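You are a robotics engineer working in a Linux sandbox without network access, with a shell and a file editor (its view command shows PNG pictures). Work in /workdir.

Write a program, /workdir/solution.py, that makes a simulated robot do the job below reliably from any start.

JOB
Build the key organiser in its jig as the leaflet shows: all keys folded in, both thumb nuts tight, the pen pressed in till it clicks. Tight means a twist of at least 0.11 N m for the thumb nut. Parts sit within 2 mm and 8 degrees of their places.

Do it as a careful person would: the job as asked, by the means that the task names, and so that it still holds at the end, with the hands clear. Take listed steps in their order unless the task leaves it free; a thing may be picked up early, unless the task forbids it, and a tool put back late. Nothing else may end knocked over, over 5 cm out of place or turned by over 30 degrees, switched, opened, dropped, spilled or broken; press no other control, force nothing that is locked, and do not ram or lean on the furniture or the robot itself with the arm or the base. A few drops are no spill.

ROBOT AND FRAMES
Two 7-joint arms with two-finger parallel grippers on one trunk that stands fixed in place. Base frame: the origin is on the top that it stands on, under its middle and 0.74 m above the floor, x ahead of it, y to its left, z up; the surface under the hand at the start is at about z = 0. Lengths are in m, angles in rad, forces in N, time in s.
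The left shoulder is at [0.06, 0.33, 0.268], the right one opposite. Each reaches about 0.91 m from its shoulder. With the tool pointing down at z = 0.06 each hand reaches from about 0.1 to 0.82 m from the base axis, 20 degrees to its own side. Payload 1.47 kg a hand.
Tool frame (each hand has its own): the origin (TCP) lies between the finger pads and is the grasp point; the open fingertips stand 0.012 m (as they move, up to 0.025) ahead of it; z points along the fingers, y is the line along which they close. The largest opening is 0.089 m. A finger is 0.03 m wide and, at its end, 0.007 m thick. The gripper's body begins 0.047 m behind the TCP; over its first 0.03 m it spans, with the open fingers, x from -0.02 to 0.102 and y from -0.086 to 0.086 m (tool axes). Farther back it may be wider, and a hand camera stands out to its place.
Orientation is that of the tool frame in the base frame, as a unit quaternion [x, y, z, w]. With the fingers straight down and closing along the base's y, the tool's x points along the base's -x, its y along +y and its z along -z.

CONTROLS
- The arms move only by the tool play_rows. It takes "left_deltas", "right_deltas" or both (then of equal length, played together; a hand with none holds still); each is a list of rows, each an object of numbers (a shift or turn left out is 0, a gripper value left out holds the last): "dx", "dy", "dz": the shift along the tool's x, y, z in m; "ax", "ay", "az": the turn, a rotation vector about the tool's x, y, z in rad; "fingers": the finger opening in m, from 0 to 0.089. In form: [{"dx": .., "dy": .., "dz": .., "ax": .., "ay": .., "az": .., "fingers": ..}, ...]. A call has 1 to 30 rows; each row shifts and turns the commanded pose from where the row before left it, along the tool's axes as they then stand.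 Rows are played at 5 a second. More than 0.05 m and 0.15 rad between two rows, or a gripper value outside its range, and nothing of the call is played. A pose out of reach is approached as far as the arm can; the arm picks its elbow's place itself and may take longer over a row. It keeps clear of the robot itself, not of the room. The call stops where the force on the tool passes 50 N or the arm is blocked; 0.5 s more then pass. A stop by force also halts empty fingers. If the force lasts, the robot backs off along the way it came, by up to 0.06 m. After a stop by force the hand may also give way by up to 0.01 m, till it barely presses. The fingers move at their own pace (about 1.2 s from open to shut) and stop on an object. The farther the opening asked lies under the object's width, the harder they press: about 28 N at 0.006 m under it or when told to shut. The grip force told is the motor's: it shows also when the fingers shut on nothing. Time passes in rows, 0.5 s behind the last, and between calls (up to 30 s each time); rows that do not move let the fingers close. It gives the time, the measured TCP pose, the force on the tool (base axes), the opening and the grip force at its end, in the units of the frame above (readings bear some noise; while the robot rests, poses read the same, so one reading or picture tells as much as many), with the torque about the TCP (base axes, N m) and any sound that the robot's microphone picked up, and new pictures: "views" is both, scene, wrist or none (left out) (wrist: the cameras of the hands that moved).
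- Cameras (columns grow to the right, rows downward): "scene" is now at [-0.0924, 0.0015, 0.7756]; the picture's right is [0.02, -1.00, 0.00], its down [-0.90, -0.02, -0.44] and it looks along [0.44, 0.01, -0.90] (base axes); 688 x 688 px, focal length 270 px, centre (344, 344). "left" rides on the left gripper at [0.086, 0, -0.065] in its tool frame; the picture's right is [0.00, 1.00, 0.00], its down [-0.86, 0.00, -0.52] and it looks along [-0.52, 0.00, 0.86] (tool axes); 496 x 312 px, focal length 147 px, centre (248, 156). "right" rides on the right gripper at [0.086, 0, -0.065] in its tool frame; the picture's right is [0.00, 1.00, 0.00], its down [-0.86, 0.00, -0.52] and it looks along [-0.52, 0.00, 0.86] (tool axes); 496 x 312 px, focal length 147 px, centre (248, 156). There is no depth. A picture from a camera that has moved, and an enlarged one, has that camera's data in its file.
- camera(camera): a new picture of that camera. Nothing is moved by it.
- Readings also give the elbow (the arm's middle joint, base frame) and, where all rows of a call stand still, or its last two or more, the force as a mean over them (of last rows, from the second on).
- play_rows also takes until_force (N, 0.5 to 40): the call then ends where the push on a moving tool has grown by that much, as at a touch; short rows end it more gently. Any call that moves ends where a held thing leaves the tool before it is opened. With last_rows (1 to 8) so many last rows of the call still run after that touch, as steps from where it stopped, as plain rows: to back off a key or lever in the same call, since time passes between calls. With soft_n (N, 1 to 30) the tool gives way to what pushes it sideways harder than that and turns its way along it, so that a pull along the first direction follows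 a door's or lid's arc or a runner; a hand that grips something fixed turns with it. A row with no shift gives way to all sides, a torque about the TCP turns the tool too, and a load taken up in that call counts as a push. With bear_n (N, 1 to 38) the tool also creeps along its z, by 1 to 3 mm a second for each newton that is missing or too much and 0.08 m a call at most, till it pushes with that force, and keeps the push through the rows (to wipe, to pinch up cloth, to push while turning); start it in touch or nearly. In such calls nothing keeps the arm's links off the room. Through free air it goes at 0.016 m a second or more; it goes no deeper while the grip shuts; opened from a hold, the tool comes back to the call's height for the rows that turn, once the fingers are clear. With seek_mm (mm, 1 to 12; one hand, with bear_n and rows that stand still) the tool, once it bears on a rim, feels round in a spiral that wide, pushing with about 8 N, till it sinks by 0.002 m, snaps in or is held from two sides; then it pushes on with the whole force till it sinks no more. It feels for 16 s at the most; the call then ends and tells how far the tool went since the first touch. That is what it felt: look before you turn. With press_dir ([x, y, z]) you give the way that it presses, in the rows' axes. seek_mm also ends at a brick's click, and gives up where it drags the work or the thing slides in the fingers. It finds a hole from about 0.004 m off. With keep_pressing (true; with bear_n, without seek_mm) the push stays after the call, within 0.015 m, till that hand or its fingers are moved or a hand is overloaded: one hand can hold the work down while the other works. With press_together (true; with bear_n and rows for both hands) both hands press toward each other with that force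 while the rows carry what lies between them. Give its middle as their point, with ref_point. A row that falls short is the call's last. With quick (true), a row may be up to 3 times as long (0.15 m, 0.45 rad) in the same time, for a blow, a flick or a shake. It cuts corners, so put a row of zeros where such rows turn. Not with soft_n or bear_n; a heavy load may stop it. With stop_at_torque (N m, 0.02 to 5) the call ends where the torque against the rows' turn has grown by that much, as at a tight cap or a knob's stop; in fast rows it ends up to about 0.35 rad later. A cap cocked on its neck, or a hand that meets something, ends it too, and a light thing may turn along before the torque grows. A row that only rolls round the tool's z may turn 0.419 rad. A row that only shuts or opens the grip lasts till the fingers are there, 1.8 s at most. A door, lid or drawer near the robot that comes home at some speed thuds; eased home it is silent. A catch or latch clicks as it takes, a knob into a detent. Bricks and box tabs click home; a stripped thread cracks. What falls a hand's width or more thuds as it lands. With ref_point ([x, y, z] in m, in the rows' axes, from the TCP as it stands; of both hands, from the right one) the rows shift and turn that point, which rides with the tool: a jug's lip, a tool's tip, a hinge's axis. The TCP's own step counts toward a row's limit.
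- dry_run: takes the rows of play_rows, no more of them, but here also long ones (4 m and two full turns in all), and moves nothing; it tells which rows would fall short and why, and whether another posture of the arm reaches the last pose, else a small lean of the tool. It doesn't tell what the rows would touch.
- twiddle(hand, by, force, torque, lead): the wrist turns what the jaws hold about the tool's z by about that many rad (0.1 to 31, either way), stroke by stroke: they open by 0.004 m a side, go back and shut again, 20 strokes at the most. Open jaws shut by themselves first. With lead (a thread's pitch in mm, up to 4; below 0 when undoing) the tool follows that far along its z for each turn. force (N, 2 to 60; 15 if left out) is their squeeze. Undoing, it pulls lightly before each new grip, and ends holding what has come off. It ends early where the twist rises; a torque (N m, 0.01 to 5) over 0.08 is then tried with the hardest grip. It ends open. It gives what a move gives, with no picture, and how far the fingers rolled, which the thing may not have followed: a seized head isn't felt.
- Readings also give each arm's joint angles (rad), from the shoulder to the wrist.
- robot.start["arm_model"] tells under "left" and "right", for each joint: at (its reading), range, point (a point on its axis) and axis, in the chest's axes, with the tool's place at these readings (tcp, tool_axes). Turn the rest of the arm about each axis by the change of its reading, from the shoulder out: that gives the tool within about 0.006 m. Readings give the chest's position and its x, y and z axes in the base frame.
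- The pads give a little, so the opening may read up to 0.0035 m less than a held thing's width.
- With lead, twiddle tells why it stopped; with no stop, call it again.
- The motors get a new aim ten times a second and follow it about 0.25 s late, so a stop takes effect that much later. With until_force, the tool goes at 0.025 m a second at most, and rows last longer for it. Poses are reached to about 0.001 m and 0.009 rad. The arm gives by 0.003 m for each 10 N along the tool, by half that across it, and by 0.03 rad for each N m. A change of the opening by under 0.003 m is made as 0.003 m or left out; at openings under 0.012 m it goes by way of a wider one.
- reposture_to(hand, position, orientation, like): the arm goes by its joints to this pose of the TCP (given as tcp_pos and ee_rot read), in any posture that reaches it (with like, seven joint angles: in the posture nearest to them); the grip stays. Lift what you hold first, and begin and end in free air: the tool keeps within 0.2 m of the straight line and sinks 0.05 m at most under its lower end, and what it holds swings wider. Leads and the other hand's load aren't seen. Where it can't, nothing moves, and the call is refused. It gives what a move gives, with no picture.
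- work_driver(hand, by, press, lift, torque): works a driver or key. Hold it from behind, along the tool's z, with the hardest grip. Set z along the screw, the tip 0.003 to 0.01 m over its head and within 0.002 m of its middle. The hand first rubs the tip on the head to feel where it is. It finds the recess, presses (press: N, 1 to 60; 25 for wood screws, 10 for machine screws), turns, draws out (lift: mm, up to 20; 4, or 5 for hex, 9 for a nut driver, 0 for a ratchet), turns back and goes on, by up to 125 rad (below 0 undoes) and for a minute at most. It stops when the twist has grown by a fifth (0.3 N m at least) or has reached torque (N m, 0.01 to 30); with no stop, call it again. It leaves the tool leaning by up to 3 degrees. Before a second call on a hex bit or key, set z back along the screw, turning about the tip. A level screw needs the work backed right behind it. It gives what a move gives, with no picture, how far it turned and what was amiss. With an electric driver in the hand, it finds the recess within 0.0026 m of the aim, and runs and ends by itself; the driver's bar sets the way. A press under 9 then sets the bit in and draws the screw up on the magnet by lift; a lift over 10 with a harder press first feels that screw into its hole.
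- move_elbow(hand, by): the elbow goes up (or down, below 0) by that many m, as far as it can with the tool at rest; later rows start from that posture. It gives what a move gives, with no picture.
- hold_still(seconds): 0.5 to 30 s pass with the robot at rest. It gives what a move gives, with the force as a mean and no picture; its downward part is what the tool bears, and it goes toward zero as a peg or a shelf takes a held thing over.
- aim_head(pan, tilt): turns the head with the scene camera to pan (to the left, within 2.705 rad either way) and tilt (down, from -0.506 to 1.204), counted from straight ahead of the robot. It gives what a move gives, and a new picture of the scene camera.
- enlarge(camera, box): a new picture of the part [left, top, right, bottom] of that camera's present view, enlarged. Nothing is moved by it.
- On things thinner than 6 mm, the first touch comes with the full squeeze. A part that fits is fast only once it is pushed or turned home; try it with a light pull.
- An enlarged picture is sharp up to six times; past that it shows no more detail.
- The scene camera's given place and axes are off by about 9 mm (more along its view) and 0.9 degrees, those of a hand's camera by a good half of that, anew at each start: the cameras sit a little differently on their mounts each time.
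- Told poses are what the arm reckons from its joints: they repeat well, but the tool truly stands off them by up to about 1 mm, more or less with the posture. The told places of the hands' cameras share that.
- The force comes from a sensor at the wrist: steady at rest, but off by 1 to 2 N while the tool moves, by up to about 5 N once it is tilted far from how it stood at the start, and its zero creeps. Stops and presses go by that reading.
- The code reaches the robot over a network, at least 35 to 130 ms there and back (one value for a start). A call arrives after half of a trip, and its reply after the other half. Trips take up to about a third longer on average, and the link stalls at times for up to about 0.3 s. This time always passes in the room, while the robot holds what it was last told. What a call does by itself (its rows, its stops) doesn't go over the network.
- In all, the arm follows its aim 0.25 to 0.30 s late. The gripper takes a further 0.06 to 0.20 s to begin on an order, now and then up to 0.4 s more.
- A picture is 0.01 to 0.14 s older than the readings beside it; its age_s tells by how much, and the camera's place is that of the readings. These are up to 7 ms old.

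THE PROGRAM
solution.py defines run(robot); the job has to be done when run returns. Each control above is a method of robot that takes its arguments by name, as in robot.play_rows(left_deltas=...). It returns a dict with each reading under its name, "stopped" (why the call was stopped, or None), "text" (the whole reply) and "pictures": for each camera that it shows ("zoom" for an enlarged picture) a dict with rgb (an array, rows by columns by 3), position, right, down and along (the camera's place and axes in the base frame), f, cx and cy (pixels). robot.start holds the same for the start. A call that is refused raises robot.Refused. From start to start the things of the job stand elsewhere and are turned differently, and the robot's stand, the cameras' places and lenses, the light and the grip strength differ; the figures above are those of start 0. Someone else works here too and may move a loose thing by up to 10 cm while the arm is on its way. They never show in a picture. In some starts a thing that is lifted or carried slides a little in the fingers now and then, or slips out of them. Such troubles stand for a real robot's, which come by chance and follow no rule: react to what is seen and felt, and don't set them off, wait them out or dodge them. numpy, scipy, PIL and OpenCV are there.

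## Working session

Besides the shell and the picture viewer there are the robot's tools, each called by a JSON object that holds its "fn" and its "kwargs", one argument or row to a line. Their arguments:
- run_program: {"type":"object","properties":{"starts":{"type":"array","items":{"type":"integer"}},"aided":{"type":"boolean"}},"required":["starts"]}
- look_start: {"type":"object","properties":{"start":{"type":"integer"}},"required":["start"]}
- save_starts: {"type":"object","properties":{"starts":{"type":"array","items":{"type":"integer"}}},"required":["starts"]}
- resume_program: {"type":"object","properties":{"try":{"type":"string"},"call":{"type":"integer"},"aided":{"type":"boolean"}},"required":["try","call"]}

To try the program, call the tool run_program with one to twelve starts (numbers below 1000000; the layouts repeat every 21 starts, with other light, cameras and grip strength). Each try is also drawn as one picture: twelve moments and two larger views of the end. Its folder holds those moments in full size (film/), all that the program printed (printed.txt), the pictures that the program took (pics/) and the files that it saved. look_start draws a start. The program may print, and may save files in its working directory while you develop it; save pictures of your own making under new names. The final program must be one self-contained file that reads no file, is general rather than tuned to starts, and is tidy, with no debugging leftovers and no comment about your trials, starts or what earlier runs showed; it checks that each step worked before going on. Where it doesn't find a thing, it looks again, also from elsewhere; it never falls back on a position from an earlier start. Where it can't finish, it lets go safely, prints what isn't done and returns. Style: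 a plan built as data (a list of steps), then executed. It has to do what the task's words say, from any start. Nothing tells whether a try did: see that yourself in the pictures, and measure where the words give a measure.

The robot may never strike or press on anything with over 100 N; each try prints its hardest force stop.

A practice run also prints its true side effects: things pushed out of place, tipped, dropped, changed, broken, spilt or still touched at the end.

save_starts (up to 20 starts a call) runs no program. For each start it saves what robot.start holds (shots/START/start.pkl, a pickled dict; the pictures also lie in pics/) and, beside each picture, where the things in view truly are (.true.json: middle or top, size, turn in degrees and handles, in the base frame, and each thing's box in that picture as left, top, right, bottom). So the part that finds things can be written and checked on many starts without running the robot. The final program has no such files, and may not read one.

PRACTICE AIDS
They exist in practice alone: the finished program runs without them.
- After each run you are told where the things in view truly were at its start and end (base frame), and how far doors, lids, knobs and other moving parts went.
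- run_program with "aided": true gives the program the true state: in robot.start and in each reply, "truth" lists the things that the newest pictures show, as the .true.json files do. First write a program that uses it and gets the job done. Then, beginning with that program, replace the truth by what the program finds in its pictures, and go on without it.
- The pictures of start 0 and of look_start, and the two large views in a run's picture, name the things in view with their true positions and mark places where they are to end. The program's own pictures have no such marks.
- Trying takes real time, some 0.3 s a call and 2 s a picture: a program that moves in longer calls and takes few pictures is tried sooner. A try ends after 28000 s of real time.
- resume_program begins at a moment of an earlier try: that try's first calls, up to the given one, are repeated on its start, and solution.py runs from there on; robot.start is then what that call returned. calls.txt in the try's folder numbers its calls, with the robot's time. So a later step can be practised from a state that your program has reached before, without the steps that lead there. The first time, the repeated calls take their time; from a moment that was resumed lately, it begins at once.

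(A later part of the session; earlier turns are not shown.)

```bash
cd /workdir && cat src/h_scene.py
```

```text
# ---------------------------------------------------------------- what stands where

POSSIBLE, LIKELY, CONFIRMED = 1.35, 1.85, 1.7
FIELD = 0.17
BRASS_SET = (A_POST_SCALE, A_BRASS_KEY, A_LINER, A_RING)
STEEL_SET = (A_STEEL_KEY, A_PEN_SCALE, A_NUT, A_PEN)
BASE_IN_JIG = slid(z=13.4 * MM)


def span(a, b):
    return np.linalg.norm(np.subtract(a[:2], b[:2]))


def box_round(shape, frame, margin):
    low, high = shape.points.min(0) - margin, shape.points.max(0) + margin
    return apply(frame, list(itertools.product(*zip(low, high))))


def lies_at(thing, seat):
    offset = offset_of(thing.frame, seat)
    return (np.linalg.norm(offset[:2]) < 2 * MM and offset[2] < 3 * MM and tilt_of(thing.frame) < 7 * DEG
            and (thing.kind.round or abs(offset[5]) < 5 * DEG))


class Scene:
    """Finds the fixtures and the parts with the hands' cameras and keeps track of them."""

    def __init__(self, arms, mover, kinds):
        self.arms, self.mover = arms, mover
        self.wanted = Counter(kinds)
        self.jig = self.base = None
        self.boards, self.loose, self.built, self.ghosts = [], [], [], []
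        self.homes, self.hints = {}, {}

    def solids(self, but=None):
        """Everything on the table that is known, as shapes with their frames."""
        things = [self.jig] + self.boards + self.built + [each for each in self.loose if each.merit > 1.6]
        return [(thing.shape, thing.frame) for thing in things if thing is not but] + [(FOOT, arm.foot) for arm in self.arms]

    def screens(self, but=None):
        """The parts that may hide another one."""
        held = [arm.held for arm in self.arms if arm.held]
        things = self.built + held + [each for each in self.loose if each.merit > LIKELY]
        return [(thing.shape, thing.frame) for thing in things if thing is not but]

    def unsink(self, thing):
        """Raises a thing whose fitted pose reaches a little into the table, a board or the jig."""
        slabs = [(BOARD, board.frame) for board in self.boards] + [(JIG, self.jig.frame)]
        lifts = np.arange(0, 3.5, 0.2)[:, None, None] * MM * Z
        points = apply(thing.frame, thing.shape.skin) + lifts
        rooms = [points[..., 2]] + [shape.distance(apply(inverse(frame), points)) for shape, frame in slabs]
        for room in (np.min(rooms, axis=0), rooms[0]):
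            free = np.flatnonzero(room.min(1) > -0.2 * MM)
            if len(free):
                thing.frame = shifted(thing.frame, lifts[free[0], 0])
                return

    def survey(self):
        """Finds the fixtures, measures both cameras' mounts and takes stock of the parts."""
        self.find_fixtures()
        views = []
        for arm, board in zip(self.arms, self.boards):
            views.append(self.views_of(board.centre, [arm]))
            self.calibrate(arm, board, views[-1])
        liners = [max([thing.merit for thing in spot(A_LINER, pair, board.centre, FIELD)], default=0)
                  for board, pair in zip(self.boards, views)]
        for index, (board, pair) in enumerate(zip(self.boards, views)):
            brass = index == np.argmax(liners)
            board.shape, kinds = (BRASS_BOARD, BRASS_SET) if brass else (STEEL_BOARD, STEEL_SET)
            self.homes.update(dict.fromkeys(kinds, board))
            self.take_stock(board.centre, kinds, pair)

    def overviews(self, x, y, yaw):
        """A wide picture from high up by either hand, the left one at y and the right one opposite."""
        for arm in sorted(self.arms, key=lambda each: -abs(each.tool[1, 3])):
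            side = np.sign(arm.chain.shoulder[1])
            self.mover.go_to_best([[down_at((x, side * y, 0.32), side * yaw)]], arms=[arm])
        return [arm.snap(np.array([(ahead, across, 0) for ahead in (-0.2, 3) for across in (-3, 3)]), 2)
                for arm in self.arms]

    def find_fixtures(self):
        for attempt, station in enumerate(((0.33, 0.2, 0), (0.29, 0.3, 0.3), (0.3, 0.17, -0.3))):
            views = self.overviews(*station)
            if attempt == 0:
                for arm, view in zip(self.arms, views):
                    self.calibrate_roughly(arm, view)
            leaflets = [thing for y in (-0.2, 0.15) for thing in spot_fixtures(A_LEAFLET, views, np.r_[0.55, y, 0], 0.25)]
            self.mover.standing = [thing for thing in sorted(leaflets, key=lambda each: -each.merit)[:1] if thing.merit > 0.55]
            self.boards, jigs = [], []
            for found, kind, least, most in ((self.boards, A_BOARD, 0.7, 2), (jigs, A_JIG, 0.7, 1)):
                for thing in spot_fixtures(kind, views, np.r_[0.32, -0.05, 0], 0.5):
                    clear = all(span(thing.centre, each.centre) > 0.13 for each in self.boards + self.mover.standing)
                    if clear and thing.merit > least and len(found) < most:
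                        found.append(thing)
            if jigs and len(self.boards) == 2 and self.mover.standing:
                break
        if not jigs or len(self.boards) < 2:
            raise Trouble("the jig and the two parts boards were not found")
        self.jig = jigs[0]
        self.boards.sort(key=lambda board: -board.centre[1])
        self.mover.sides = [self.boards[1].centre[1] - 0.34, self.boards[0].centre[1] + 0.34]

    def calibrate_roughly(self, arm, overview):
        """Places the camera by how it sees the fingers."""
        shape = fingers(arm.gap)
        view = arm.snap(apply(arm.tool, shape.edges[:, :3]))
        view.screens, slack = [], np.array([7 * MM] * 3 + [0.3 * DEG] * 3)
        seen = search(shape, black, [view.tool], [view], slack)
        seen = refine(shape, seen, [view], (4, 3, 2, 1.2, 0.8, 0.6), prior=view.tool, slack=slack)
        arm.remount(inverse(seen) @ view.tool, [view, overview])
        arm.finger_view = view, shape

    def calibrate(self, arm, board, views):
        """Places the camera so that it sees the fingers where they are and the board alike from two sides."""
        board.frame = max([board] + spot_fixtures(A_BOARD, views, board.centre, 0.08), key=lambda each: each.merit
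                          + (each is not board)).frame
        close, shape = arm.finger_view
        for _ in range(2):
            sightings = [(close, shape, refine(shape, close.tool, [close], (1.5, 0.8, 0.6)), True)]
            for view in views:
                frame = search(BOARD, grey, [board.frame], [view], np.array([4 * MM] * 3 + [DEG] * 3), (3, 1.8, 1.2), 120)
                frame = refine(BOARD, frame, [view], (1.5, 0.8, 0.6))
                if support(BOARD, frame, [view])[0] > 0.6 and span(frame[:3, 3], board.frame[:3, 3]) < 10 * MM:
                    sightings.append((view, BOARD, frame, False))
            arm.remount(calibration(sightings), views + [close])
        frame = refine(BOARD, board.frame, views, (3, 1.5, 0.8, 0.6), slack=FLAT)
        board.frame = on_table(frame) @ spun(Z, math.pi * (frame[0, 1] < 0))

    def views_of(self, centre, arms=None):
        """Pictures of the field round centre from two sides."""
        yaws, views = np.arange(12) * 30 * DEG, []
        goals = [[down_at(np.r_[centre[:2], 0.235] - 0.01 * turn(Z, yaw)[:, 0], yaw)] for yaw in yaws]
        costs = behind = 9.0 * (centre[0] - 0.11 * np.cos(yaws) > 0.5)
        for _ in range(2):
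            arm, index = self.mover.go_to_best(goals, costs, arms)
            likeness_of_yaw = np.cos(yaws - yaws[index])
            costs = behind + 9 * (likeness_of_yaw > 0.1) + 0.5 * likeness_of_yaw
            views.append(arm.snap(np.c_[circle(FIELD) + centre[:2], np.zeros(24)], 3))
        return views

    def take_stock(self, centre, kinds, views):
        """Renews what is known of the things of these kinds in the field round centre."""
        kinds = [kind for kind in kinds if self.wanted[kind]]
        kept = [thing for thing in self.loose if thing.kind not in kinds or span(thing.centre, centre) > FIELD]
        built = [(thing.shape, thing.frame) for thing in self.built]
        found = [thing for kind in kinds for thing in spot(kind, views, centre, FIELD, built)]
        if self.built and span(centre, self.jig.centre) < FIELD:
            top = max(thing.frame[2, 3] for thing in self.built[:9]) + 4 * MM
            found += [thing for kind in kinds for thing in spot(kind, views, self.jig.centre, 70 * MM, built, top)]
        found = [thing for thing in found if thing.merit > POSSIBLE and not self.is_print(thing, views)
                 and sum(thing.overlaps(each, -MM) for each in self.built + [self.jig]) < 0.2]
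        self.loose = []
        for thing in sorted(kept + found, key=lambda each: -each.merit - 0.3 * (each in kept)):
            rivals = [each for each in self.loose + self.built
                      if thing.merit < LIKELY or each.shape is thing.shape or each.kind.paint is thing.kind.paint]
            rivals += [each for each in self.ghosts if each.kind is thing.kind and thing.merit < LIKELY]
            if (sum(each.kind is thing.kind for each in self.loose) < self.wanted[thing.kind]
                    and all(thing.overlaps(each) < 0.6 for each in rivals)):
                self.unsink(thing)
                self.loose.append(thing)

    def is_print(self, thing, views):
        """Whether a thing is seen against the leaflet, which bears pictures of all the parts."""
        behind = [(view.on_level(view.project(thing.centre[None])[0], MM), view.camera[:3, 3]) for view in views]
        return any(LEAFLET.hides(apply(inverse(leaflet.frame), point), apply(inverse(leaflet.frame), eye))[0]
                   for leaflet in self.mover.standing for point, eye in behind)

    def places_to_look(self, first):
        """Some places, then the whole table in the order of its distance from the first of them."""
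        ys = np.arange(self.mover.sides[0] + 0.2, self.mover.sides[1] - 0.1, 0.2)
        return first + sorted((np.array([x, y, 0]) for x in (0.2, 0.38) for y in ys), key=lambda at: span(at, first[0]))

    def find(self, kind):
        """A loose thing of this kind; where none is known well, the hands look for one."""
        home = self.homes[kind]
        first = [self.hints.pop(kind)] if kind in self.hints else []
        least = np.inf if first else LIKELY
        for place in self.places_to_look(first + [home.centre]):
            things = [thing for thing in self.loose if thing.kind is kind and thing.merit > least]
            if things:
                return max(things, key=self.appeal)
            least = POSSIBLE
            kinds = [each for each in self.homes if self.homes[each] is home] if span(place, home.centre) < 0.12 else [kind]
            try:
                self.take_stock(place, kinds, self.views_of(place))
            except Trouble as trouble:
                print(f"could not look round {place[:2].round(2)}: {trouble}")
        raise Trouble(f"no {kind.name} is to be seen")

    def appeal(self, thing):
        """Of like things, one is preferred that is seen well, lies on top, is near the jig and has given no trouble."""
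        troubles = sum(span(thing.centre, each.centre) < 10 * MM for each in self.ghosts)
        return min(thing.merit, 2) + 10 * thing.centre[2] - span(thing.centre, self.jig.centre) - troubles

    def lose(self, thing):
        """Notes that a thing is no longer where it was, so that it is sought round there."""
        self.loose = [each for each in self.loose if each is not thing]
        self.hints[thing.kind] = thing.centre

    def doubt(self, thing):
        """Notes that a thing may have been a mistake, so that a faint likeness there is passed over."""
        self.ghosts.append(thing)
        self.lose(thing)

    def book(self, thing, frame):
        """Counts a part as built, at this pose."""
        thing.seat, thing.frame = inverse(self.base) @ frame, frame
        self.built.append(thing)
        self.wanted[thing.kind] -= 1

    def unbook(self, thing, seen):
        """Counts a part as loose again: as it was seen, if that is sure."""
        self.built.remove(thing)
        self.wanted[thing.kind] += 1
        if seen.merit > LIKELY:
            self.loose.append(seen)
        else:
            self.lose(thing)

    def is_threaded(self, thing):
        """Whether a thing is a nut that sits on a post, and so may not be lifted."""
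        x, y, z = apply(inverse(self.base), thing.centre) / MM if thing.kind is A_NUT else (0, 0, 0)
        return math.hypot(abs(x) - POST_AT, y) < 3 and z < POST_TOP + 7 and tilt_of(thing.frame) < 15 * DEG

    def confirm(self, arm, thing):
        """Renews a loose thing's pose from two close pictures, the second one taken from a little aside."""
        here, points = arm.aim, box_round(thing.shape, thing.frame, 7 * MM)
        views = [arm.snap(points, 5)]
        self.mover.step_aside(arm)
        views.append(arm.snap(points, 5))
        arm.move(here)
        seen = confirmed(thing, views, self.screens(thing))
        if seen.merit < CONFIRMED:
            self.doubt(thing)
            raise Trouble(f"the {thing.kind.name} is not where it was seen")
        thing.frame, thing.merit = seen.frame, seen.merit
        self.unsink(thing)

    def sight_jig(self, view):
        """Renews the poses of the jig, the posts and all that is built from a close picture, if it shows them."""
        others = self.screens()
        frame = search(JIG, grey, [self.jig.frame], [view], np.array([6 * MM, 6 * MM, MM, 0, 0, 3 * DEG]), (3, 1.8, 1, 0.6))
        frame = refine(JIG, frame, [view], (3, 2, 1.2, 0.8, 0.6), others, on_table(frame), FLAT)
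        if support(JIG, frame, [view], others)[0] < 0.4:
            return False
        self.put_jig(frame)
        if self.built:
            bolted = not self.wanted[A_NUT]
            guide = next(each for each in self.built if each.kind is (A_PEN_SCALE if bolted else A_POST_SCALE))
            slack = np.array([0.6 * MM, 0.6 * MM, 0.2 * MM, 0.1 * DEG, 0.1 * DEG, 0.6 * DEG])
            frame = refine(SLOT if bolted else POSTS, guide.frame, [view], (4, 2.5, 1.5, 0.8, 0.6), self.screens(guide), slack=slack)
            self.put_base(frame @ inverse(guide.seat))
        return True

    def is_seated(self, thing, view):
        """Whether the picture shows a built part where it belongs."""
        others, slack = self.screens(thing), np.array([0.7 * MM, 0.7 * MM, 3 * MM, 4 * DEG, 4 * DEG, 10 * DEG])
        starts = [thing.frame, search(thing.shape, thing.kind.paint, [thing.frame], [view], slack)]
        frames = [refine(thing.shape, start, [view], (2.5, 1.5, 0.8, 0.6), others, thing.frame, slack) for start in starts]
        merits = [support(thing.shape, frame, [view], others)[0] for frame in frames]
        best = int(merits[1] > merits[0] + 0.05)
        if thing.kind.hallmark and thing.kind.hallmark(frames[best], [view], others) < 0.2:
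            return False
        return merits[best] > 0.4 and lies_at(Thing(thing.kind, frames[best]), thing.frame)

    def put_jig(self, frame):
        self.jig.frame = frame
        self.put_base(frame @ BASE_IN_JIG)

    def put_base(self, frame):
        self.base = frame
        for thing in self.built:
            thing.frame = frame @ thing.seat

    def find_jig(self):
        """Looks for a jig that is no longer where it was."""
        for place in self.places_to_look([self.jig.centre]):
            try:
                jigs = spot_fixtures(A_JIG, self.views_of(place), place, FIELD)
            except Trouble:
                continue
            if jigs and jigs[0].merit > 0.8:
                frame = max((jigs[0].frame @ spin for spin in A_JIG.turns), key=lambda each: each[:3, 0] @ self.jig.frame[:3, 0])
                return self.put_jig(frame)
        raise Trouble("the jig is not to be seen")
```

```bash
cd /workdir && cat src/c_fit.py src/d_kinds.py
```

```text
# ---------------------------------------------------------------- pictures and model fitting

class View:
    """A picture, the pose of its camera (x right, y down, z along) and what stands in front of it."""

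    def __init__(self, rgb, camera, focal, centre, screens=()):
        self.rgb, self.camera, self.focal = rgb, camera, focal
        self.centre = np.asarray(centre, float) - 0.5
        self.screens = list(screens)
        self.size = np.array(rgb.shape[1::-1])

    def project(self, points):
        local = (np.asarray(points) - self.camera[:3, 3]) @ self.camera[:3, :3]
        depth = np.maximum(local[..., 2:], 1e-3)
        return self.centre + self.focal * local[..., :2] / depth, depth[..., 0]

    def on_level(self, pixels, height):
        """Where the sight lines of the pixels meet a level plane."""
        flat = (np.asarray(pixels, float) - self.centre) / self.focal
        rays = np.concatenate([flat, np.ones_like(flat[..., :1])], -1) @ self.camera[:3, :3].T
        return self.camera[:3, 3] + rays * (height - self.camera[2, 3]) / np.minimum(rays[..., 2:], -1e-3)

    def shows(self, points, others=(), border=3):
        """Which points lie in the picture and behind nothing known."""
        pixels = self.project(points)[0]
        seen = ((pixels > border) & (pixels < self.size - 1 - border)).all(1)
        for shape, frame in self.screens + list(others):
            back = inverse(frame)
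            seen[seen] = ~shape.hides(apply(back, points[seen]), apply(back, self.camera[:3, 3]))
        return seen

    def from_above(self, centre, radius, pitch):
        """The square round centre as a camera at the same place would see it looking straight down."""
        eye, size = self.camera[:3, 3], int(2 * radius / pitch)
        plan = View(np.empty((size, size, 0)), pose(eye, turn(X, math.pi)), (eye[2] - centre[2]) / pitch,
                    size / 2 + (eye - centre)[:2] * (1, -1) / pitch, self.screens)
        pixels = self.project(plan.on_level(np.dstack(np.meshgrid(*[np.arange(size)] * 2)), centre[2]))[0]
        finer = pitch * self.focal / np.linalg.norm(centre - eye)
        plan.rgb = sample(cv2.GaussianBlur(self.tone, (0, 0), max(0.35 * finer, 0.3)), pixels)
        plan.open = sample(self.open, pixels, cv2.BORDER_CONSTANT)
        return plan

    def seen_from(self, frame):
        """The same picture with its places given in the frame's own axes."""
        back = inverse(frame)
        return View(self.rgb, back @ self.camera, self.focal, self.centre + 0.5,
                    [(shape, back @ each) for shape, each in self.screens])

    @cached_property
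    def tone(self):
        return cv2.GaussianBlur(self.rgb.astype(np.float32), (0, 0), 0.6)

    @cached_property
    def open(self):
        """One where the picture is not covered by a screen, a half along the screens' outline, else zero."""
        mask = np.ones(self.size[::-1], np.float32)
        for shape, frame in self.screens:
            for corners in shape.corners:
                pixels, depth = self.project(apply(frame, corners))
                if depth.min() > 20 * MM:
                    cv2.fillConvexPoly(mask, cv2.convexHull(pixels.round().astype(np.int32)), 0)
        return (cv2.erode(mask, np.ones((9, 9))) + cv2.dilate(mask, np.ones((9, 9)))) / 2

    @lru_cache(maxsize=20)
    def cues(self, paint, blur):
        """Two layers for the direction of any edge, as a doubled angle, and two for the way out of the paint."""
        if blur:
            return cv2.GaussianBlur(self.cues(paint, 0), (0, 0), blur) * np.float32(blur)
        root = np.sqrt(self.tone + 20)
        colour = 2 * root - root.mean(2, keepdims=True)
        (dx, px), (dy, py) = ([cv2.Sobel(layer, -1, *way, scale=1 / 8) for layer in (colour, paint(self.tone))]
                              for way in ((1, 0), (0, 1)))
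        edge = np.dstack([(dx * dx - dy * dy).mean(2), 2 * (dx * dy).mean(2)])
        edge /= (dx * dx + dy * dy).mean(2, keepdims=True) + 0.4 ** 2
        outward = -np.dstack([px, py]) / (np.hypot(px, py)[..., None] + 0.12)
        return (np.dstack([edge, outward]) * (self.open[..., None] > 0.9)).astype(np.float32)


def sample(image, pixels, border=cv2.BORDER_REPLICATE):
    grid = pixels.reshape(-1, pixels.shape[-2], 2).astype(np.float32)
    return cv2.remap(image, grid, None, cv2.INTER_LINEAR, borderMode=border).reshape(pixels.shape[:-1] + image.shape[2:])


Trace = namedtuple("Trace", "index rim points pixels normals slopes scale")


def trace(shape, frame, view, others=(), screened=True):
    """The shape's visible edge points in a view, their outward normals there, and how they follow the pose."""
    eye = view.camera[:3, 3]
    index, rim = shape.outline(apply(inverse(frame), eye))
    points = apply(frame, shape.edges[index, :3])
    if screened:
        keep = view.shows(points, others)
        keep[keep] = view.open[tuple(view.project(points[keep])[0].round().astype(int).T[::-1])] != 0.5
        index, rim, points = index[keep], rim[keep], points[keep]
    edges = shape.edges[index]
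    pixels, depth = view.project(points)
    across = unit(np.cross(edges[:, 3:6] @ frame[:3, :3].T, points - eye))
    outward = (edges[:, 6:9] + edges[:, 9:12]) @ frame[:3, :3].T
    across *= np.where((across * outward).sum(1) < 0, -1, 1)[:, None]
    flat = across @ view.camera[:3, :2]
    scale = view.focal / depth / np.linalg.norm(flat, axis=1)
    slopes = np.c_[across, np.cross(points - frame[:3, 3], across)] * scale[:, None]
    return Trace(index, rim, points, pixels, unit(flat), slopes, view.focal / depth)


def uncrowded(found, gap):
    """Leaves out the inner edges that run within gap pixels of the silhouette."""
    keep = np.ones(len(found.index), bool)
    if found.rim.any() and not found.rim.all():
        away = found.pixels[~found.rim, None] - found.pixels[found.rim]
        nearest = (away ** 2).sum(2).argmin(1)
        away = away[np.arange(len(nearest)), nearest]
        keep[~found.rim] = np.abs((away * found.normals[found.rim][nearest]).sum(1)) > gap
    return Trace(*(column[keep] for column in found))


def contrasts(view, found, reach):
    """Edge strength along each normal, every half pixel out to reach."""
    steps = np.arange(-2 * reach - 1, 2 * reach + 2) * 0.5
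    line = found.pixels[:, None] + steps[:, None] * found.normals[:, None]
    side = found.normals[:, None, ::-1] * (1, -1)
    profile = sum(sample(view.tone, line + side * k) for k in (-1.2, 0, 1.2)) / 3
    change = profile[:, 2:] - profile[:, :-2]
    light = (profile[:, 2:] + profile[:, :-2]).mean(2) / 2
    grey = change.mean(2, keepdims=True)
    strength = np.sqrt(grey[..., 0] ** 2 + 3 * ((change - grey) ** 2).mean(2))
    return steps[1:-1], strength * 12 / np.sqrt(light + 25)


def peaks(steps, strength, most=4):
    """The offsets and strengths of each row's strongest local maxima."""
    before, here, after = strength[:, :-2], strength[:, 1:-1], strength[:, 2:]
    height = np.where((here > before) & (here >= after), here, 0)
    offset = steps[1:-1] + 0.25 * ((after - before) / np.maximum(2 * here - before - after, 1e-6)).clip(-1, 1)
    best = np.argsort(-height, axis=1)[:, :most]
    return np.take_along_axis(offset, best, 1), np.take_along_axis(height, best, 1)


def nudged(frame, step):
    return pose(frame[:3, 3] + step[:3], turn(step[3:], 1.0) @ frame[:3, :3])


FREE = np.array([30 * MM] * 3 + [30 * DEG] * 3)
FLAT = np.array([30 * MM] * 2 + [0.5 * MM] + [0.15 * DEG] * 2 + [30 * DEG])


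def refine(shape, frame, views, widths=(3.0, 1.5, 0.8, 0.6), others=(), prior=None, slack=FREE):
    """Pulls a pose onto the edges in the views; widths are the rounds' catch ranges in pixels.

    The shape may be a list, with one shape for each view."""
    prior = frame if prior is None else prior
    shapes = shape if isinstance(shape, list) else [shape] * len(views)
    for width in widths:
        slopes, offsets, weights = [], [], []
        for shape, view in zip(shapes, views):
            found = uncrowded(trace(shape, frame, view, others), 1.5 + 2.5 * width)
            if len(found.index) >= 4:
                offset, height = peaks(*contrasts(view, found, math.ceil(2.5 * width) + 1))
                slopes.append(found.slopes)
                offsets.append(offset)
                weights.append(height ** 2 / (height ** 2 + 8 ** 2) * np.sqrt(height / 20))
        if not slopes:
            break
        slopes, offsets, weights = np.vstack(slopes), np.vstack(offsets), np.vstack(weights)
        drift, step = offset_of(frame, prior), np.zeros(6)
        for _ in range(6):
            miss = offsets - (slopes @ step)[:, None]
            belief = weights * np.exp(-0.5 * (miss / width) ** 2)
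            belief /= (belief.sum(1, keepdims=True) + 0.15) * (2 * width) ** 2
            step = np.linalg.solve(slopes.T @ (slopes * belief.sum(1)[:, None]) + np.diag(slack ** -2.0),
                                   slopes.T @ (belief * offsets).sum(1) - drift / slack ** 2)
        frame = nudged(frame, step)
    return frame


def support(shape, frame, views, others=()):
    """How well the views' edges bear a pose out, from 0 to 1, and on how many edge points that rests."""
    marks = []
    for shape, view in zip(shape if isinstance(shape, list) else [shape] * len(views), views):
        found = uncrowded(trace(shape, frame, view, others), 2.5)
        if len(found.index) >= 4:
            offset, height = peaks(*contrasts(view, found, 3))
            marks.append((height ** 2 / (height ** 2 + 6 ** 2) * np.exp(-0.5 * (offset / 0.7) ** 2)).max(1))
    marks = np.concatenate(marks) if marks else np.zeros(0)
    return marks.sum() / (len(marks) + 5), len(marks)


def tracked(shape, frame, views, doubt, others=(), slack=None):
    """The best fit from many starts within doubt of the frame, with its support less a price for the distance."""
    fits = []
    for step in np.random.default_rng(0).normal(size=(40, 6)) * doubt * np.linspace(0, 1.3, 40)[:, None]:
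        start = nudged(frame, step)
        fit = refine(shape, start, views, (4, 2.5, 1.5, 0.8, 0.6), others, start, doubt if slack is None else slack)
        price = 0.008 * ((offset_of(fit, frame) / doubt) ** 2).sum()
        fits.append((support(shape, fit, views, others)[0] - price, fit))
    return max(fits, key=lambda each: each[0])


def offset_of(frame, origin):
    """The step that leads from origin to frame."""
    return np.r_[frame[:3, 3] - origin[:3, 3], rotvec(frame[:3, :3] @ origin[:3, :3].T)]


def calibration(sightings):
    """The turn and shift of a camera on its tool under which its sightings agree.

    Each is a view, a shape, its pose as fitted there, and whether it rides on the tool or lies on the table.
    What lies on the table is one and the same thing."""
    weights = []
    for view, shape, frame, rides in sightings:
        slopes = trace(shape, frame, view, screened=not rides).slopes
        doubt = np.repeat((0.1 * MM, 0.4 * DEG) if rides else (0.25 * MM, 0.1 * DEG), 3)
        weights.append(np.linalg.inv(np.linalg.cholesky(9 * np.linalg.inv(slopes.T @ slopes) + np.diag(doubt ** 2))))
    lying = next((frame for _, _, frame, rides in sightings if not rides), np.eye(4))

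    def misses(guess):
        change, place = nudged(np.eye(4), guess[:6]), level(lying[:3, 3] * (1, 1, 0) + guess[6:9], yaw_of(lying) + guess[9])
        terms = [weight @ offset_of(view.tool @ change @ inverse(view.tool) @ frame, view.tool if rides else place)
                 for weight, (view, _, frame, rides) in zip(weights, sightings)]
        return np.concatenate(terms + [guess[3:6] / DEG, [guess[8] / (0.7 * MM)], guess[6:]])

    return nudged(np.eye(4), least_squares(misses, np.zeros(10), x_scale=MM).x[:6])


def cue_weights(normals, painted):
    """What each layer of the cues counts for on an edge with this outward normal."""
    x, y = normals[..., 0], normals[..., 1]
    return np.stack([x * x - y * y, 2 * x * y, x * painted, y * painted], -1)


def silhouette_marks(shape, positions, rotations, view, paint, blur):
    """How well the silhouette and the holes' mouths fit the view's blurred cues, for many poses at once."""
    edges = shape.edges[::1 + len(shape.edges) // 300].astype(np.float32)
    to_camera = (view.camera[:3, :3].T @ rotations).astype(np.float32)
    origin = ((positions - view.camera[:3, 3]) @ view.camera[:3, :3]).astype(np.float32)
    eyes = -(origin[:, None] @ to_camera)[:, 0]
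    front_a, front_b = (eyes @ faces.T > (faces * edges[:, :3]).sum(1) for faces in (edges[:, 6:9], edges[:, 9:12]))
    mouths = np.where(np.abs(edges[:, 8]) > 0.9, front_a, front_b)
    which, index = np.nonzero(np.where(edges[:, 15] < 0, front_a != front_b, mouths))
    points, tangents, outward = ((to_camera @ vectors.T)[which, :, index]
                                 for vectors in (edges[:, :3], edges[:, 3:6], edges[:, 6:9] + edges[:, 9:12]))
    points += origin[which]
    across = np.cross(tangents, points)
    normals = unit(across[:, :2]) * np.sign((across * outward).sum(1))[:, None]
    pixels = view.centre + view.focal * points[:, :2] / np.maximum(points[:, 2:], 1e-3)
    pixels = np.resize(pixels, (len(pixels) // 1000 + 1, 1000, 2))
    cues = sample(view.cues(paint, blur), pixels, cv2.BORDER_CONSTANT).reshape(-1, 4)[:len(index)]
    marks = (cues * cue_weights(normals, edges[index, 13] == 1)).sum(1)
    return np.bincount(which, marks, len(positions)) / (np.bincount(which, minlength=len(positions)) + 1)


def search(shape, paint, frames, views, spread, blurs=(2.5, 1.8, 1.2, 0.8, 0.6), crowd=240):
    """The best pose near the frames, by a crowd of trial poses that closes in; blurs are in mm.

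    The spread is that of shifts along and turns about the base axes. The shape may be a list, one for each view."""
    dice = np.random.default_rng(0)
    shapes = shape if isinstance(shape, list) else [shape] * len(views)
    middle = shapes[0].points.mean(0)
    places, rotations = np.array([apply(frame, middle) for frame in frames]), np.array(frames)[:, :3, :3]
    for step, blur in enumerate(np.repeat(blurs, 2)):
        parents = np.arange(crowd * (1 if step else 3)) % len(places)
        moves = dice.normal(size=(len(parents), 6)) * spread * 0.72 ** step * dice.uniform(0.2, 1, (len(parents), 1))
        moves[:len(places)] = 0
        places = places[parents] + moves[:, :3]
        rotations = Rotation.from_rotvec(moves[:, 3:]).as_matrix() @ rotations[parents]
        marks = 0
        for shape, view in zip(shapes, views):
            pixels = blur * MM * view.focal / view.project(places[0])[1]
            marks = marks + silhouette_marks(shape, places - rotations @ middle, rotations, view, paint,
                                             1.5 ** round(math.log(max(pixels, 1), 1.5)))
        best = np.argsort(-marks)[:12]
        places, rotations = places[best], rotations[best]
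    return pose(places[0] - rotations[0] @ middle, rotations[0])


def propose(kind, rotations, view, centre, radius, most):
    """Likely poses of a kind of thing that rests round centre, by sliding its silhouettes over the view from above."""
    middle = kind.shape.points.mean(0)
    reach = np.linalg.norm(kind.shape.points - middle, axis=1).max()
    places = [centre + Z * ((middle - kind.shape.points) @ rotation[2]).max() for rotation in rotations]
    plan = view.from_above(places[0], radius + reach, kind.pitch * MM)
    size, pad = plan.size[0], int(3 * reach / MM / kind.pitch)
    weights = cue_weights(np.tile(circle(1, sides=16), (2, 1)), np.arange(32) >= 16).astype(np.float32)
    maps = np.pad(np.tensordot(weights, plan.cues(kind.paint, 1.2), (1, 2)), ((0, 0), (pad, pad), (pad, pad)))
    best, which = np.zeros((size, size), np.float32), np.zeros((size, size), int)
    for index, (rotation, place) in enumerate(zip(rotations, places)):
        found = trace(kind.shape, pose(place - rotation @ middle, rotation), plan, screened=False)
        rim = np.flatnonzero(found.rim)[::1 + found.rim.sum() // 90]
        offsets = (found.pixels[rim] - plan.project(place)[0]).round().astype(int).clip(-pad, pad) + pad
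        layers = np.round(np.arctan2(*found.normals[rim].T[::-1]) * 8 / math.pi).astype(int) % 16
        marks = np.zeros_like(best)
        for (x, y), layer in zip(offsets, layers + 16 * (kind.shape.edges[found.index[rim], 13] == 1)):
            marks += maps[layer, y:y + size, x:x + size]
        marks /= len(rim)
        which[marks > best] = index
        best = np.maximum(best, marks)
    apart_by = 2 * int(0.4 * min(reach, 25 * MM) / MM / kind.pitch) + 1
    rows, columns = np.nonzero((best == cv2.dilate(best, np.ones((apart_by, apart_by)))) & (best > 0.1))
    proposals = []
    for k in np.argsort(-best[rows, columns])[:most]:
        index = which[rows[k], columns[k]]
        rotation, place = rotations[index], plan.on_level((columns[k], rows[k]), places[index][2])
        proposals.append((best[rows[k], columns[k]], pose(place - rotation @ middle, rotation)))
    return proposals


# ---------------------------------------------------------------- what each kind of thing looks like

def tint(rgb, more, less):
    return (rgb[..., more] - rgb[..., less]) / np.sqrt(rgb.max(-1) + 20)


def ramp(values, low, high):
    return ((values - low) / (high - low)).clip(0, 1)


def blue(rgb):
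    return ramp(tint(rgb, 2, 0), 3.3, 6)


def red(rgb):
    return ramp(tint(rgb, 0, 1), 4, 6.5)


def grey(rgb):
    return ramp(tint(rgb, 2, 0), -4, 0)


def black(rgb):
    return 1 - ramp(rgb.max(-1), 35, 90)


def white(rgb):
    return ramp(rgb.min(-1), 70, 220)


def brassy(rgb):
    return ramp(rgb[..., 1], 60, 220) / 2 + ramp(tint(rgb, 1, 2) - tint(rgb, 0, 1), 0.5, 4) / 2


def orange(rgb):
    return ramp(tint(rgb, 0, 1), 2.6, 4.4)


def steel_or_orange(rgb):
    steel = ramp(tint(rgb, 2, 0), -3.2, -1.2) * ramp(tint(rgb, 2, 0), 2.4, 1.2)
    return np.maximum(ramp(tint(rgb, 0, 1), 3.4, 5.2), 0.7 * steel * ramp(rgb.max(-1), 40, 90))


def unpainted(rgb):
    return 0 * rgb[..., 0]


def slot_shows(frame, views, others):
    return support(SLOT, frame, views, others)[0]


def tab_shows(frame, views, others):
    """The share of the pen's tab that is seen to be orange, less the share that is seen not to be."""
    points = apply(frame, WITHIN_TAB)
    return np.mean([(2 * orange(sample(view.tone, view.project(points)[0])) - 1)
                    * view.shows(points, [(BARREL, frame), *others]) for view in views])


def attitudes(yaws, *leans):
    """Turns about the upright, in degrees, of a thing that lies flat or has a lean: a roll and a pitch."""
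    return [turn(Z, yaw * DEG) @ turn(Y, pitch * DEG) @ turn(X, roll * DEG)
            for roll, pitch in leans or [(0, 0)] for yaw in yaws]


def turns_at(height, rotations):
    """The rotations made about a point on a thing's z, so many mm up."""
    return [about(height * MM * Z, pose(rotation=rotation)) for rotation in rotations]


class Kind:
    """A kind of thing: its looks, the height of its foot, the grid and the attitudes at which it is sought, and its symmetry.

    It fits its place in so many turns about its z. Twins are moves that are easily mistaken for none,
    and the hallmark rates a detail that tells them apart. Fallen attitudes are tried where the others fit nothing well."""

    def __init__(self, name, shape, paint, height, pitch, attitudes,
                 turns=2, twins=(), reversible=False, hallmark=None, fallen=()):
        self.name, self.shape, self.paint, self.twins, self.hallmark = name, shape, paint, twins, hallmark
        self.height, self.pitch, self.attitudes, self.fallen = height, pitch, attitudes, fallen
        self.turns = [spun(Z, 2 * math.pi * k / turns) for k in range(turns)]
        self.round, self.reversible = turns > 2, reversible

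    def tidy(self, frame):
        """The same pose with its better face up and, if the thing is round, its y level."""
        if self.reversible and frame[2, 2] < 0:
            frame = frame @ about(self.shape.middle, spun(X, math.pi))
        if self.round:
            side = unit(np.cross(Z, frame[:3, 2])) if abs(frame[2, 2]) < math.cos(2 * DEG) else Y
            frame = frame @ spun(Z, math.atan2(-side @ frame[:3, 0], side @ frame[:3, 1]))
        return frame


PLATE_ATTITUDES = attitudes(range(0, 180, 4), (0, 0), (0, 18), (35, 0))
TOPPLED, ON_EDGE = attitudes(range(0, 360, 4), (113, 0), (85, 0)), attitudes(range(0, 180, 4), (90, 0))
KEY_ATTITUDES = attitudes(range(0, 360, 8)) + attitudes(range(0, 360, 12), (45, 0), (0, 35))
RING_ATTITUDES = attitudes([0]) + attitudes(range(0, 360, 45), (40, 0))
NUT_ATTITUDES = attitudes([0]) + attitudes(range(0, 360, 30), (22, 0), (52, 0), (90, 0))
ANY_ROLL = [(roll, 0) for roll in range(0, 360, 45)]
PEN_ATTITUDES = attitudes(range(0, 180, 8), *ANY_ROLL)
FLIP = attitudes([0], (180, 0))
KEY_TWINS = turns_at(1.1, FLIP)
RING_TWINS = turns_at(1.5, RING_ATTITUDES[1::2])
NUT_TWINS = turns_at(0, FLIP + attitudes(range(0, 360, 60), (40, 0), (90, 0), (140, 0)))
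PEN_TWINS = turns_at(0, attitudes([0, 180], *ANY_ROLL))

A_LEAFLET = Kind("leaflet", LEAFLET, grey, 0, 5, attitudes(range(60, 121, 3)))
A_BOARD = Kind("parts board", BOARD, grey, 0, 4, attitudes(range(0, 180, 3)))
A_JIG = Kind("jig", JIG, grey, 0, 3, attitudes(range(0, 180, 4)))
A_POST_SCALE = Kind("post scale", POST_SCALE, blue, 10, 2, PLATE_ATTITUDES, fallen=TOPPLED)
A_BRASS_KEY = Kind("brass key", KEY, brassy, 12, 1.3, KEY_ATTITUDES, turns=1, twins=KEY_TWINS)
A_LINER = Kind("liner", LINER, red, 13, 2, PLATE_ATTITUDES, reversible=True)
A_STEEL_KEY = Kind("steel key", KEY, white, 12, 1.3, KEY_ATTITUDES, turns=1, twins=KEY_TWINS)
A_RING = Kind("spacer ring", RING, white, 12, 1, RING_ATTITUDES, turns=12, twins=RING_TWINS, reversible=True)
A_PEN_SCALE = Kind("pen scale", PEN_SCALE, blue, 12, 2, PLATE_ATTITUDES,
                   twins=turns_at(4, FLIP), hallmark=slot_shows, fallen=ON_EDGE)
A_NUT = Kind("thumb nut", NUT, black, 4, 1, NUT_ATTITUDES, turns=12, twins=NUT_TWINS)
A_PEN = Kind("pen", PEN, steel_or_orange, 5, 1.3, PEN_ATTITUDES, twins=PEN_TWINS, hallmark=tab_shows)


# ---------------------------------------------------------------- recognising things

ROUGHLY = np.array([5 * MM, 5 * MM, 8 * MM, 18 * DEG, 18 * DEG, 8 * DEG])
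NEARLY = np.array([2.5 * MM] * 3 + [6 * DEG] * 3)
TWIN_SPREAD = np.array([2 * MM] * 3 + [12 * DEG] * 3)
RESTING_HEIGHTS = np.array([0, 8, 16, 18]) * MM


class Thing:
    """Something that has been seen. In a hand it has a grip: its pose in the tool's frame."""

    def __init__(self, kind, frame, merit=0.0):
        self.kind, self.shape, self.frame, self.merit = kind, kind.shape, frame, merit
        self.grip = self.hold = self.use = self.seat = None
        self.misses = 0

    @property
    def centre(self):
        return apply(self.frame, self.shape.middle)

    def overlaps(self, other, slack=2.5 * MM):
        """The share of this thing that lies in the other or within slack of it."""
        points = apply(inverse(other.frame) @ self.frame, self.shape.edges[self.shape.edges[:, 13] == 1, :3])
        return np.mean(other.shape.distance(points) < slack)


def showing(shape, frame, views, others=()):
    """Those of the views that show a fair share of the shape."""
    return [view for view in views if view.shows(apply(frame, shape.skin), others).mean() > 0.4]


def likeness(kind, frame, views, others=()):
    """How well the silhouette's blurred edges, the sharp edges and the paint within bear a pose out, in sum."""
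    marks = []
    for view in showing(kind.shape, frame, views, others):
        found = trace(kind.shape, frame, view, others)
        edges = kind.shape.edges[found.index]
        rim = found.rim & (edges[:, 13] == 1) & (edges[:, 15] < 0)
        if rim.sum() > 8:
            pixels, normals, scale = found.pixels[rim][None], found.normals[rim], found.scale[rim, None] * MM
            cues = sample(view.cues(kind.paint, 1.5 ** round(math.log(max(0.6 * scale.mean(), 1), 1.5))), pixels)
            paint = kind.paint(sample(view.tone, pixels - 1.8 * scale * normals)).mean()
            marks.append(min((cues * cue_weights(normals, True)).sum(-1).mean(), 1.2) * min(1, 4 * paint)
                         + support(kind.shape, frame, [view], others)[0] + paint / 2)
    return sum(marks) / (len(marks) + 0.02)


def raised(frame, lift, views):
    """The pose moved by lift along the line of sight, on which the views are least sure of it."""
    sight = frame[:3, 3] - np.mean([view.camera[:3, 3] for view in views], axis=0)
    return shifted(frame, lift * sight / sight[2])


def rested(kind, frame, views, others, worth):
    """The pose laid flat on the surface under it, if the views agree with that."""
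    lowest = apply(frame, kind.shape.points)[:, 2].min()
    if -9 * MM < lowest < 0:
        frame = raised(frame, -lowest, views)
    side = max((spun(X, quarter * math.pi / 2) for quarter in range(4)), key=lambda each: (frame @ each)[2, 2])
    flat = righted(frame @ side) @ inverse(side)
    lifts = RESTING_HEIGHTS - apply(flat, kind.shape.points)[:, 2].min()
    trials, even = [(worth(frame), frame)], apart(flat, frame)[1] < 3 * DEG
    for lift in sorted(lifts[np.abs(lifts) < (5 if even else 9) * MM], key=abs)[:2]:
        evident = bool(even and abs(lift) < 2 * MM)
        trial = refine(kind.shape, raised(flat, lift, views), views, (4, 2.5, 1.5, 0.8, 0.6)[evident:], others, slack=FLAT)
        trial = aligned(kind, trial, views, others)
        trials.append((worth(trial) + (0.3 if evident else 0.1) - 0.005 * abs(lift) / MM, trial))
    return max(trials, key=lambda each: each[0])[1]


def aligned(kind, frame, views, others):
    """The pose, for a pen slid along its length till the tab covers what is orange: its ribs mislead the edge fit."""
    if kind is not A_PEN:
        return frame
    shifts = np.arange(-24, 25) * 0.25 * MM
    marks = np.array([tab_shows(frame @ slid(x), views, others) for x in shifts])
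    return frame @ slid(shifts[marks > marks.max() - 0.02].mean()) if marks.max() > 0.3 else frame


def recognise(kind, frame, views, spread=ROUGHLY, others=(), close=False):
    """The thing of this kind that fits best near the frame. In close views its edges count for more than its paint."""
    def merit(trial):
        return (likeness(kind, trial, views, others) + (0.3 * kind.hallmark(trial, views, others) if kind.hallmark else 0)
                + (1.5 * (support(kind.shape, trial, views, others)[0] - 0.4) if close else 0))

    def worth(trial):
        return merit(trial) + 0.03 * trial[2, 2]

    def sharpened(trial):
        return aligned(kind, refine(kind.shape, trial, views, (2, 1.2, 0.8, 0.6), others), views, others)

    starts = [(search(kind.shape, paint, [frame], views, spread), paint) for paint in (kind.paint, unpainted)[:1 + close]]
    if close:
        starts.append((refine(kind.shape, frame, views, (8, 6, 4, 3), others, slack=NEARLY), unpainted))
    frame, paint = max(((sharpened(start), paint) for start, paint in starts), key=lambda each: worth(each[0]))
    frames = [frame]
    if worth(frame) > (0.5 if close else 1):
        twins = [search(kind.shape, paint, [frame @ twin], views, TWIN_SPREAD, (1.5, 1, 0.7), 50) for twin in kind.twins]
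        frames += [sharpened(twin) for twin in sorted(twins, key=worth)[-5:]]
    frame = max(frames, key=worth)
    frame = max([frame] + [frame @ twin for twin in kind.twins], key=worth)
    frame = kind.tidy(rested(kind, frame, views, others, worth))
    sunk = not -4 * MM < apply(frame, kind.shape.points)[:, 2].min() < 48 * MM
    return Thing(kind, frame, 0.0 if sunk else merit(frame))


def confirmed(thing, views, others):
    """The thing as close views show it."""
    return recognise(thing.kind, thing.frame, views, 1.5 * NEARLY, others, close=True)


def spot(kind, views, centre, radius, others=(), height=None):
    """What might be things of this kind round centre, the likeliest first."""
    centre = np.r_[centre[:2], height or kind.height * MM]
    things = []
    for rotations in (kind.attitudes, kind.fallen):
        if not rotations or any(thing.merit > 2.1 for thing in things):
            break
        proposals, tried = [each for view in views for each in propose(kind, rotations, view, centre, radius, 6)], []
        for _, frame in sorted(proposals, key=lambda each: -each[0]):
            place = apply(frame, kind.shape.middle)
            if len(tried) < 12 and all(np.linalg.norm(place - each) > 9 * MM for each in tried):
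                things.append(recognise(kind, frame, showing(kind.shape, frame, views) or views, others=others))
                tried += [place, things[-1].centre]
    return sorted(things, key=lambda thing: -thing.merit)


def spot_fixtures(kind, views, centre, radius):
    """What might be large things of this kind that stand flat on the table, the likeliest first."""
    things, spread = [], np.array([10 * MM, 10 * MM, 1 * MM, 0, 0, 3 * DEG])
    centre = np.r_[centre[:2], kind.height * MM]
    for _, frame in (each for view in views for each in propose(kind, kind.attitudes, view, centre, radius, 4)):
        frame = on_table(frame)
        seeing = showing(kind.shape, frame, views) or views
        frame = search(kind.shape, kind.paint, [frame], seeing, spread, (8, 5, 3), 80)
        marks = [silhouette_marks(kind.shape, frame[None, :3, 3], frame[None, :3, :3], view, kind.paint, 1.5)
                 for view in seeing]
        things.append(Thing(kind, on_table(frame), np.mean(marks)))
    return sorted(things, key=lambda thing: -thing.merit)
```

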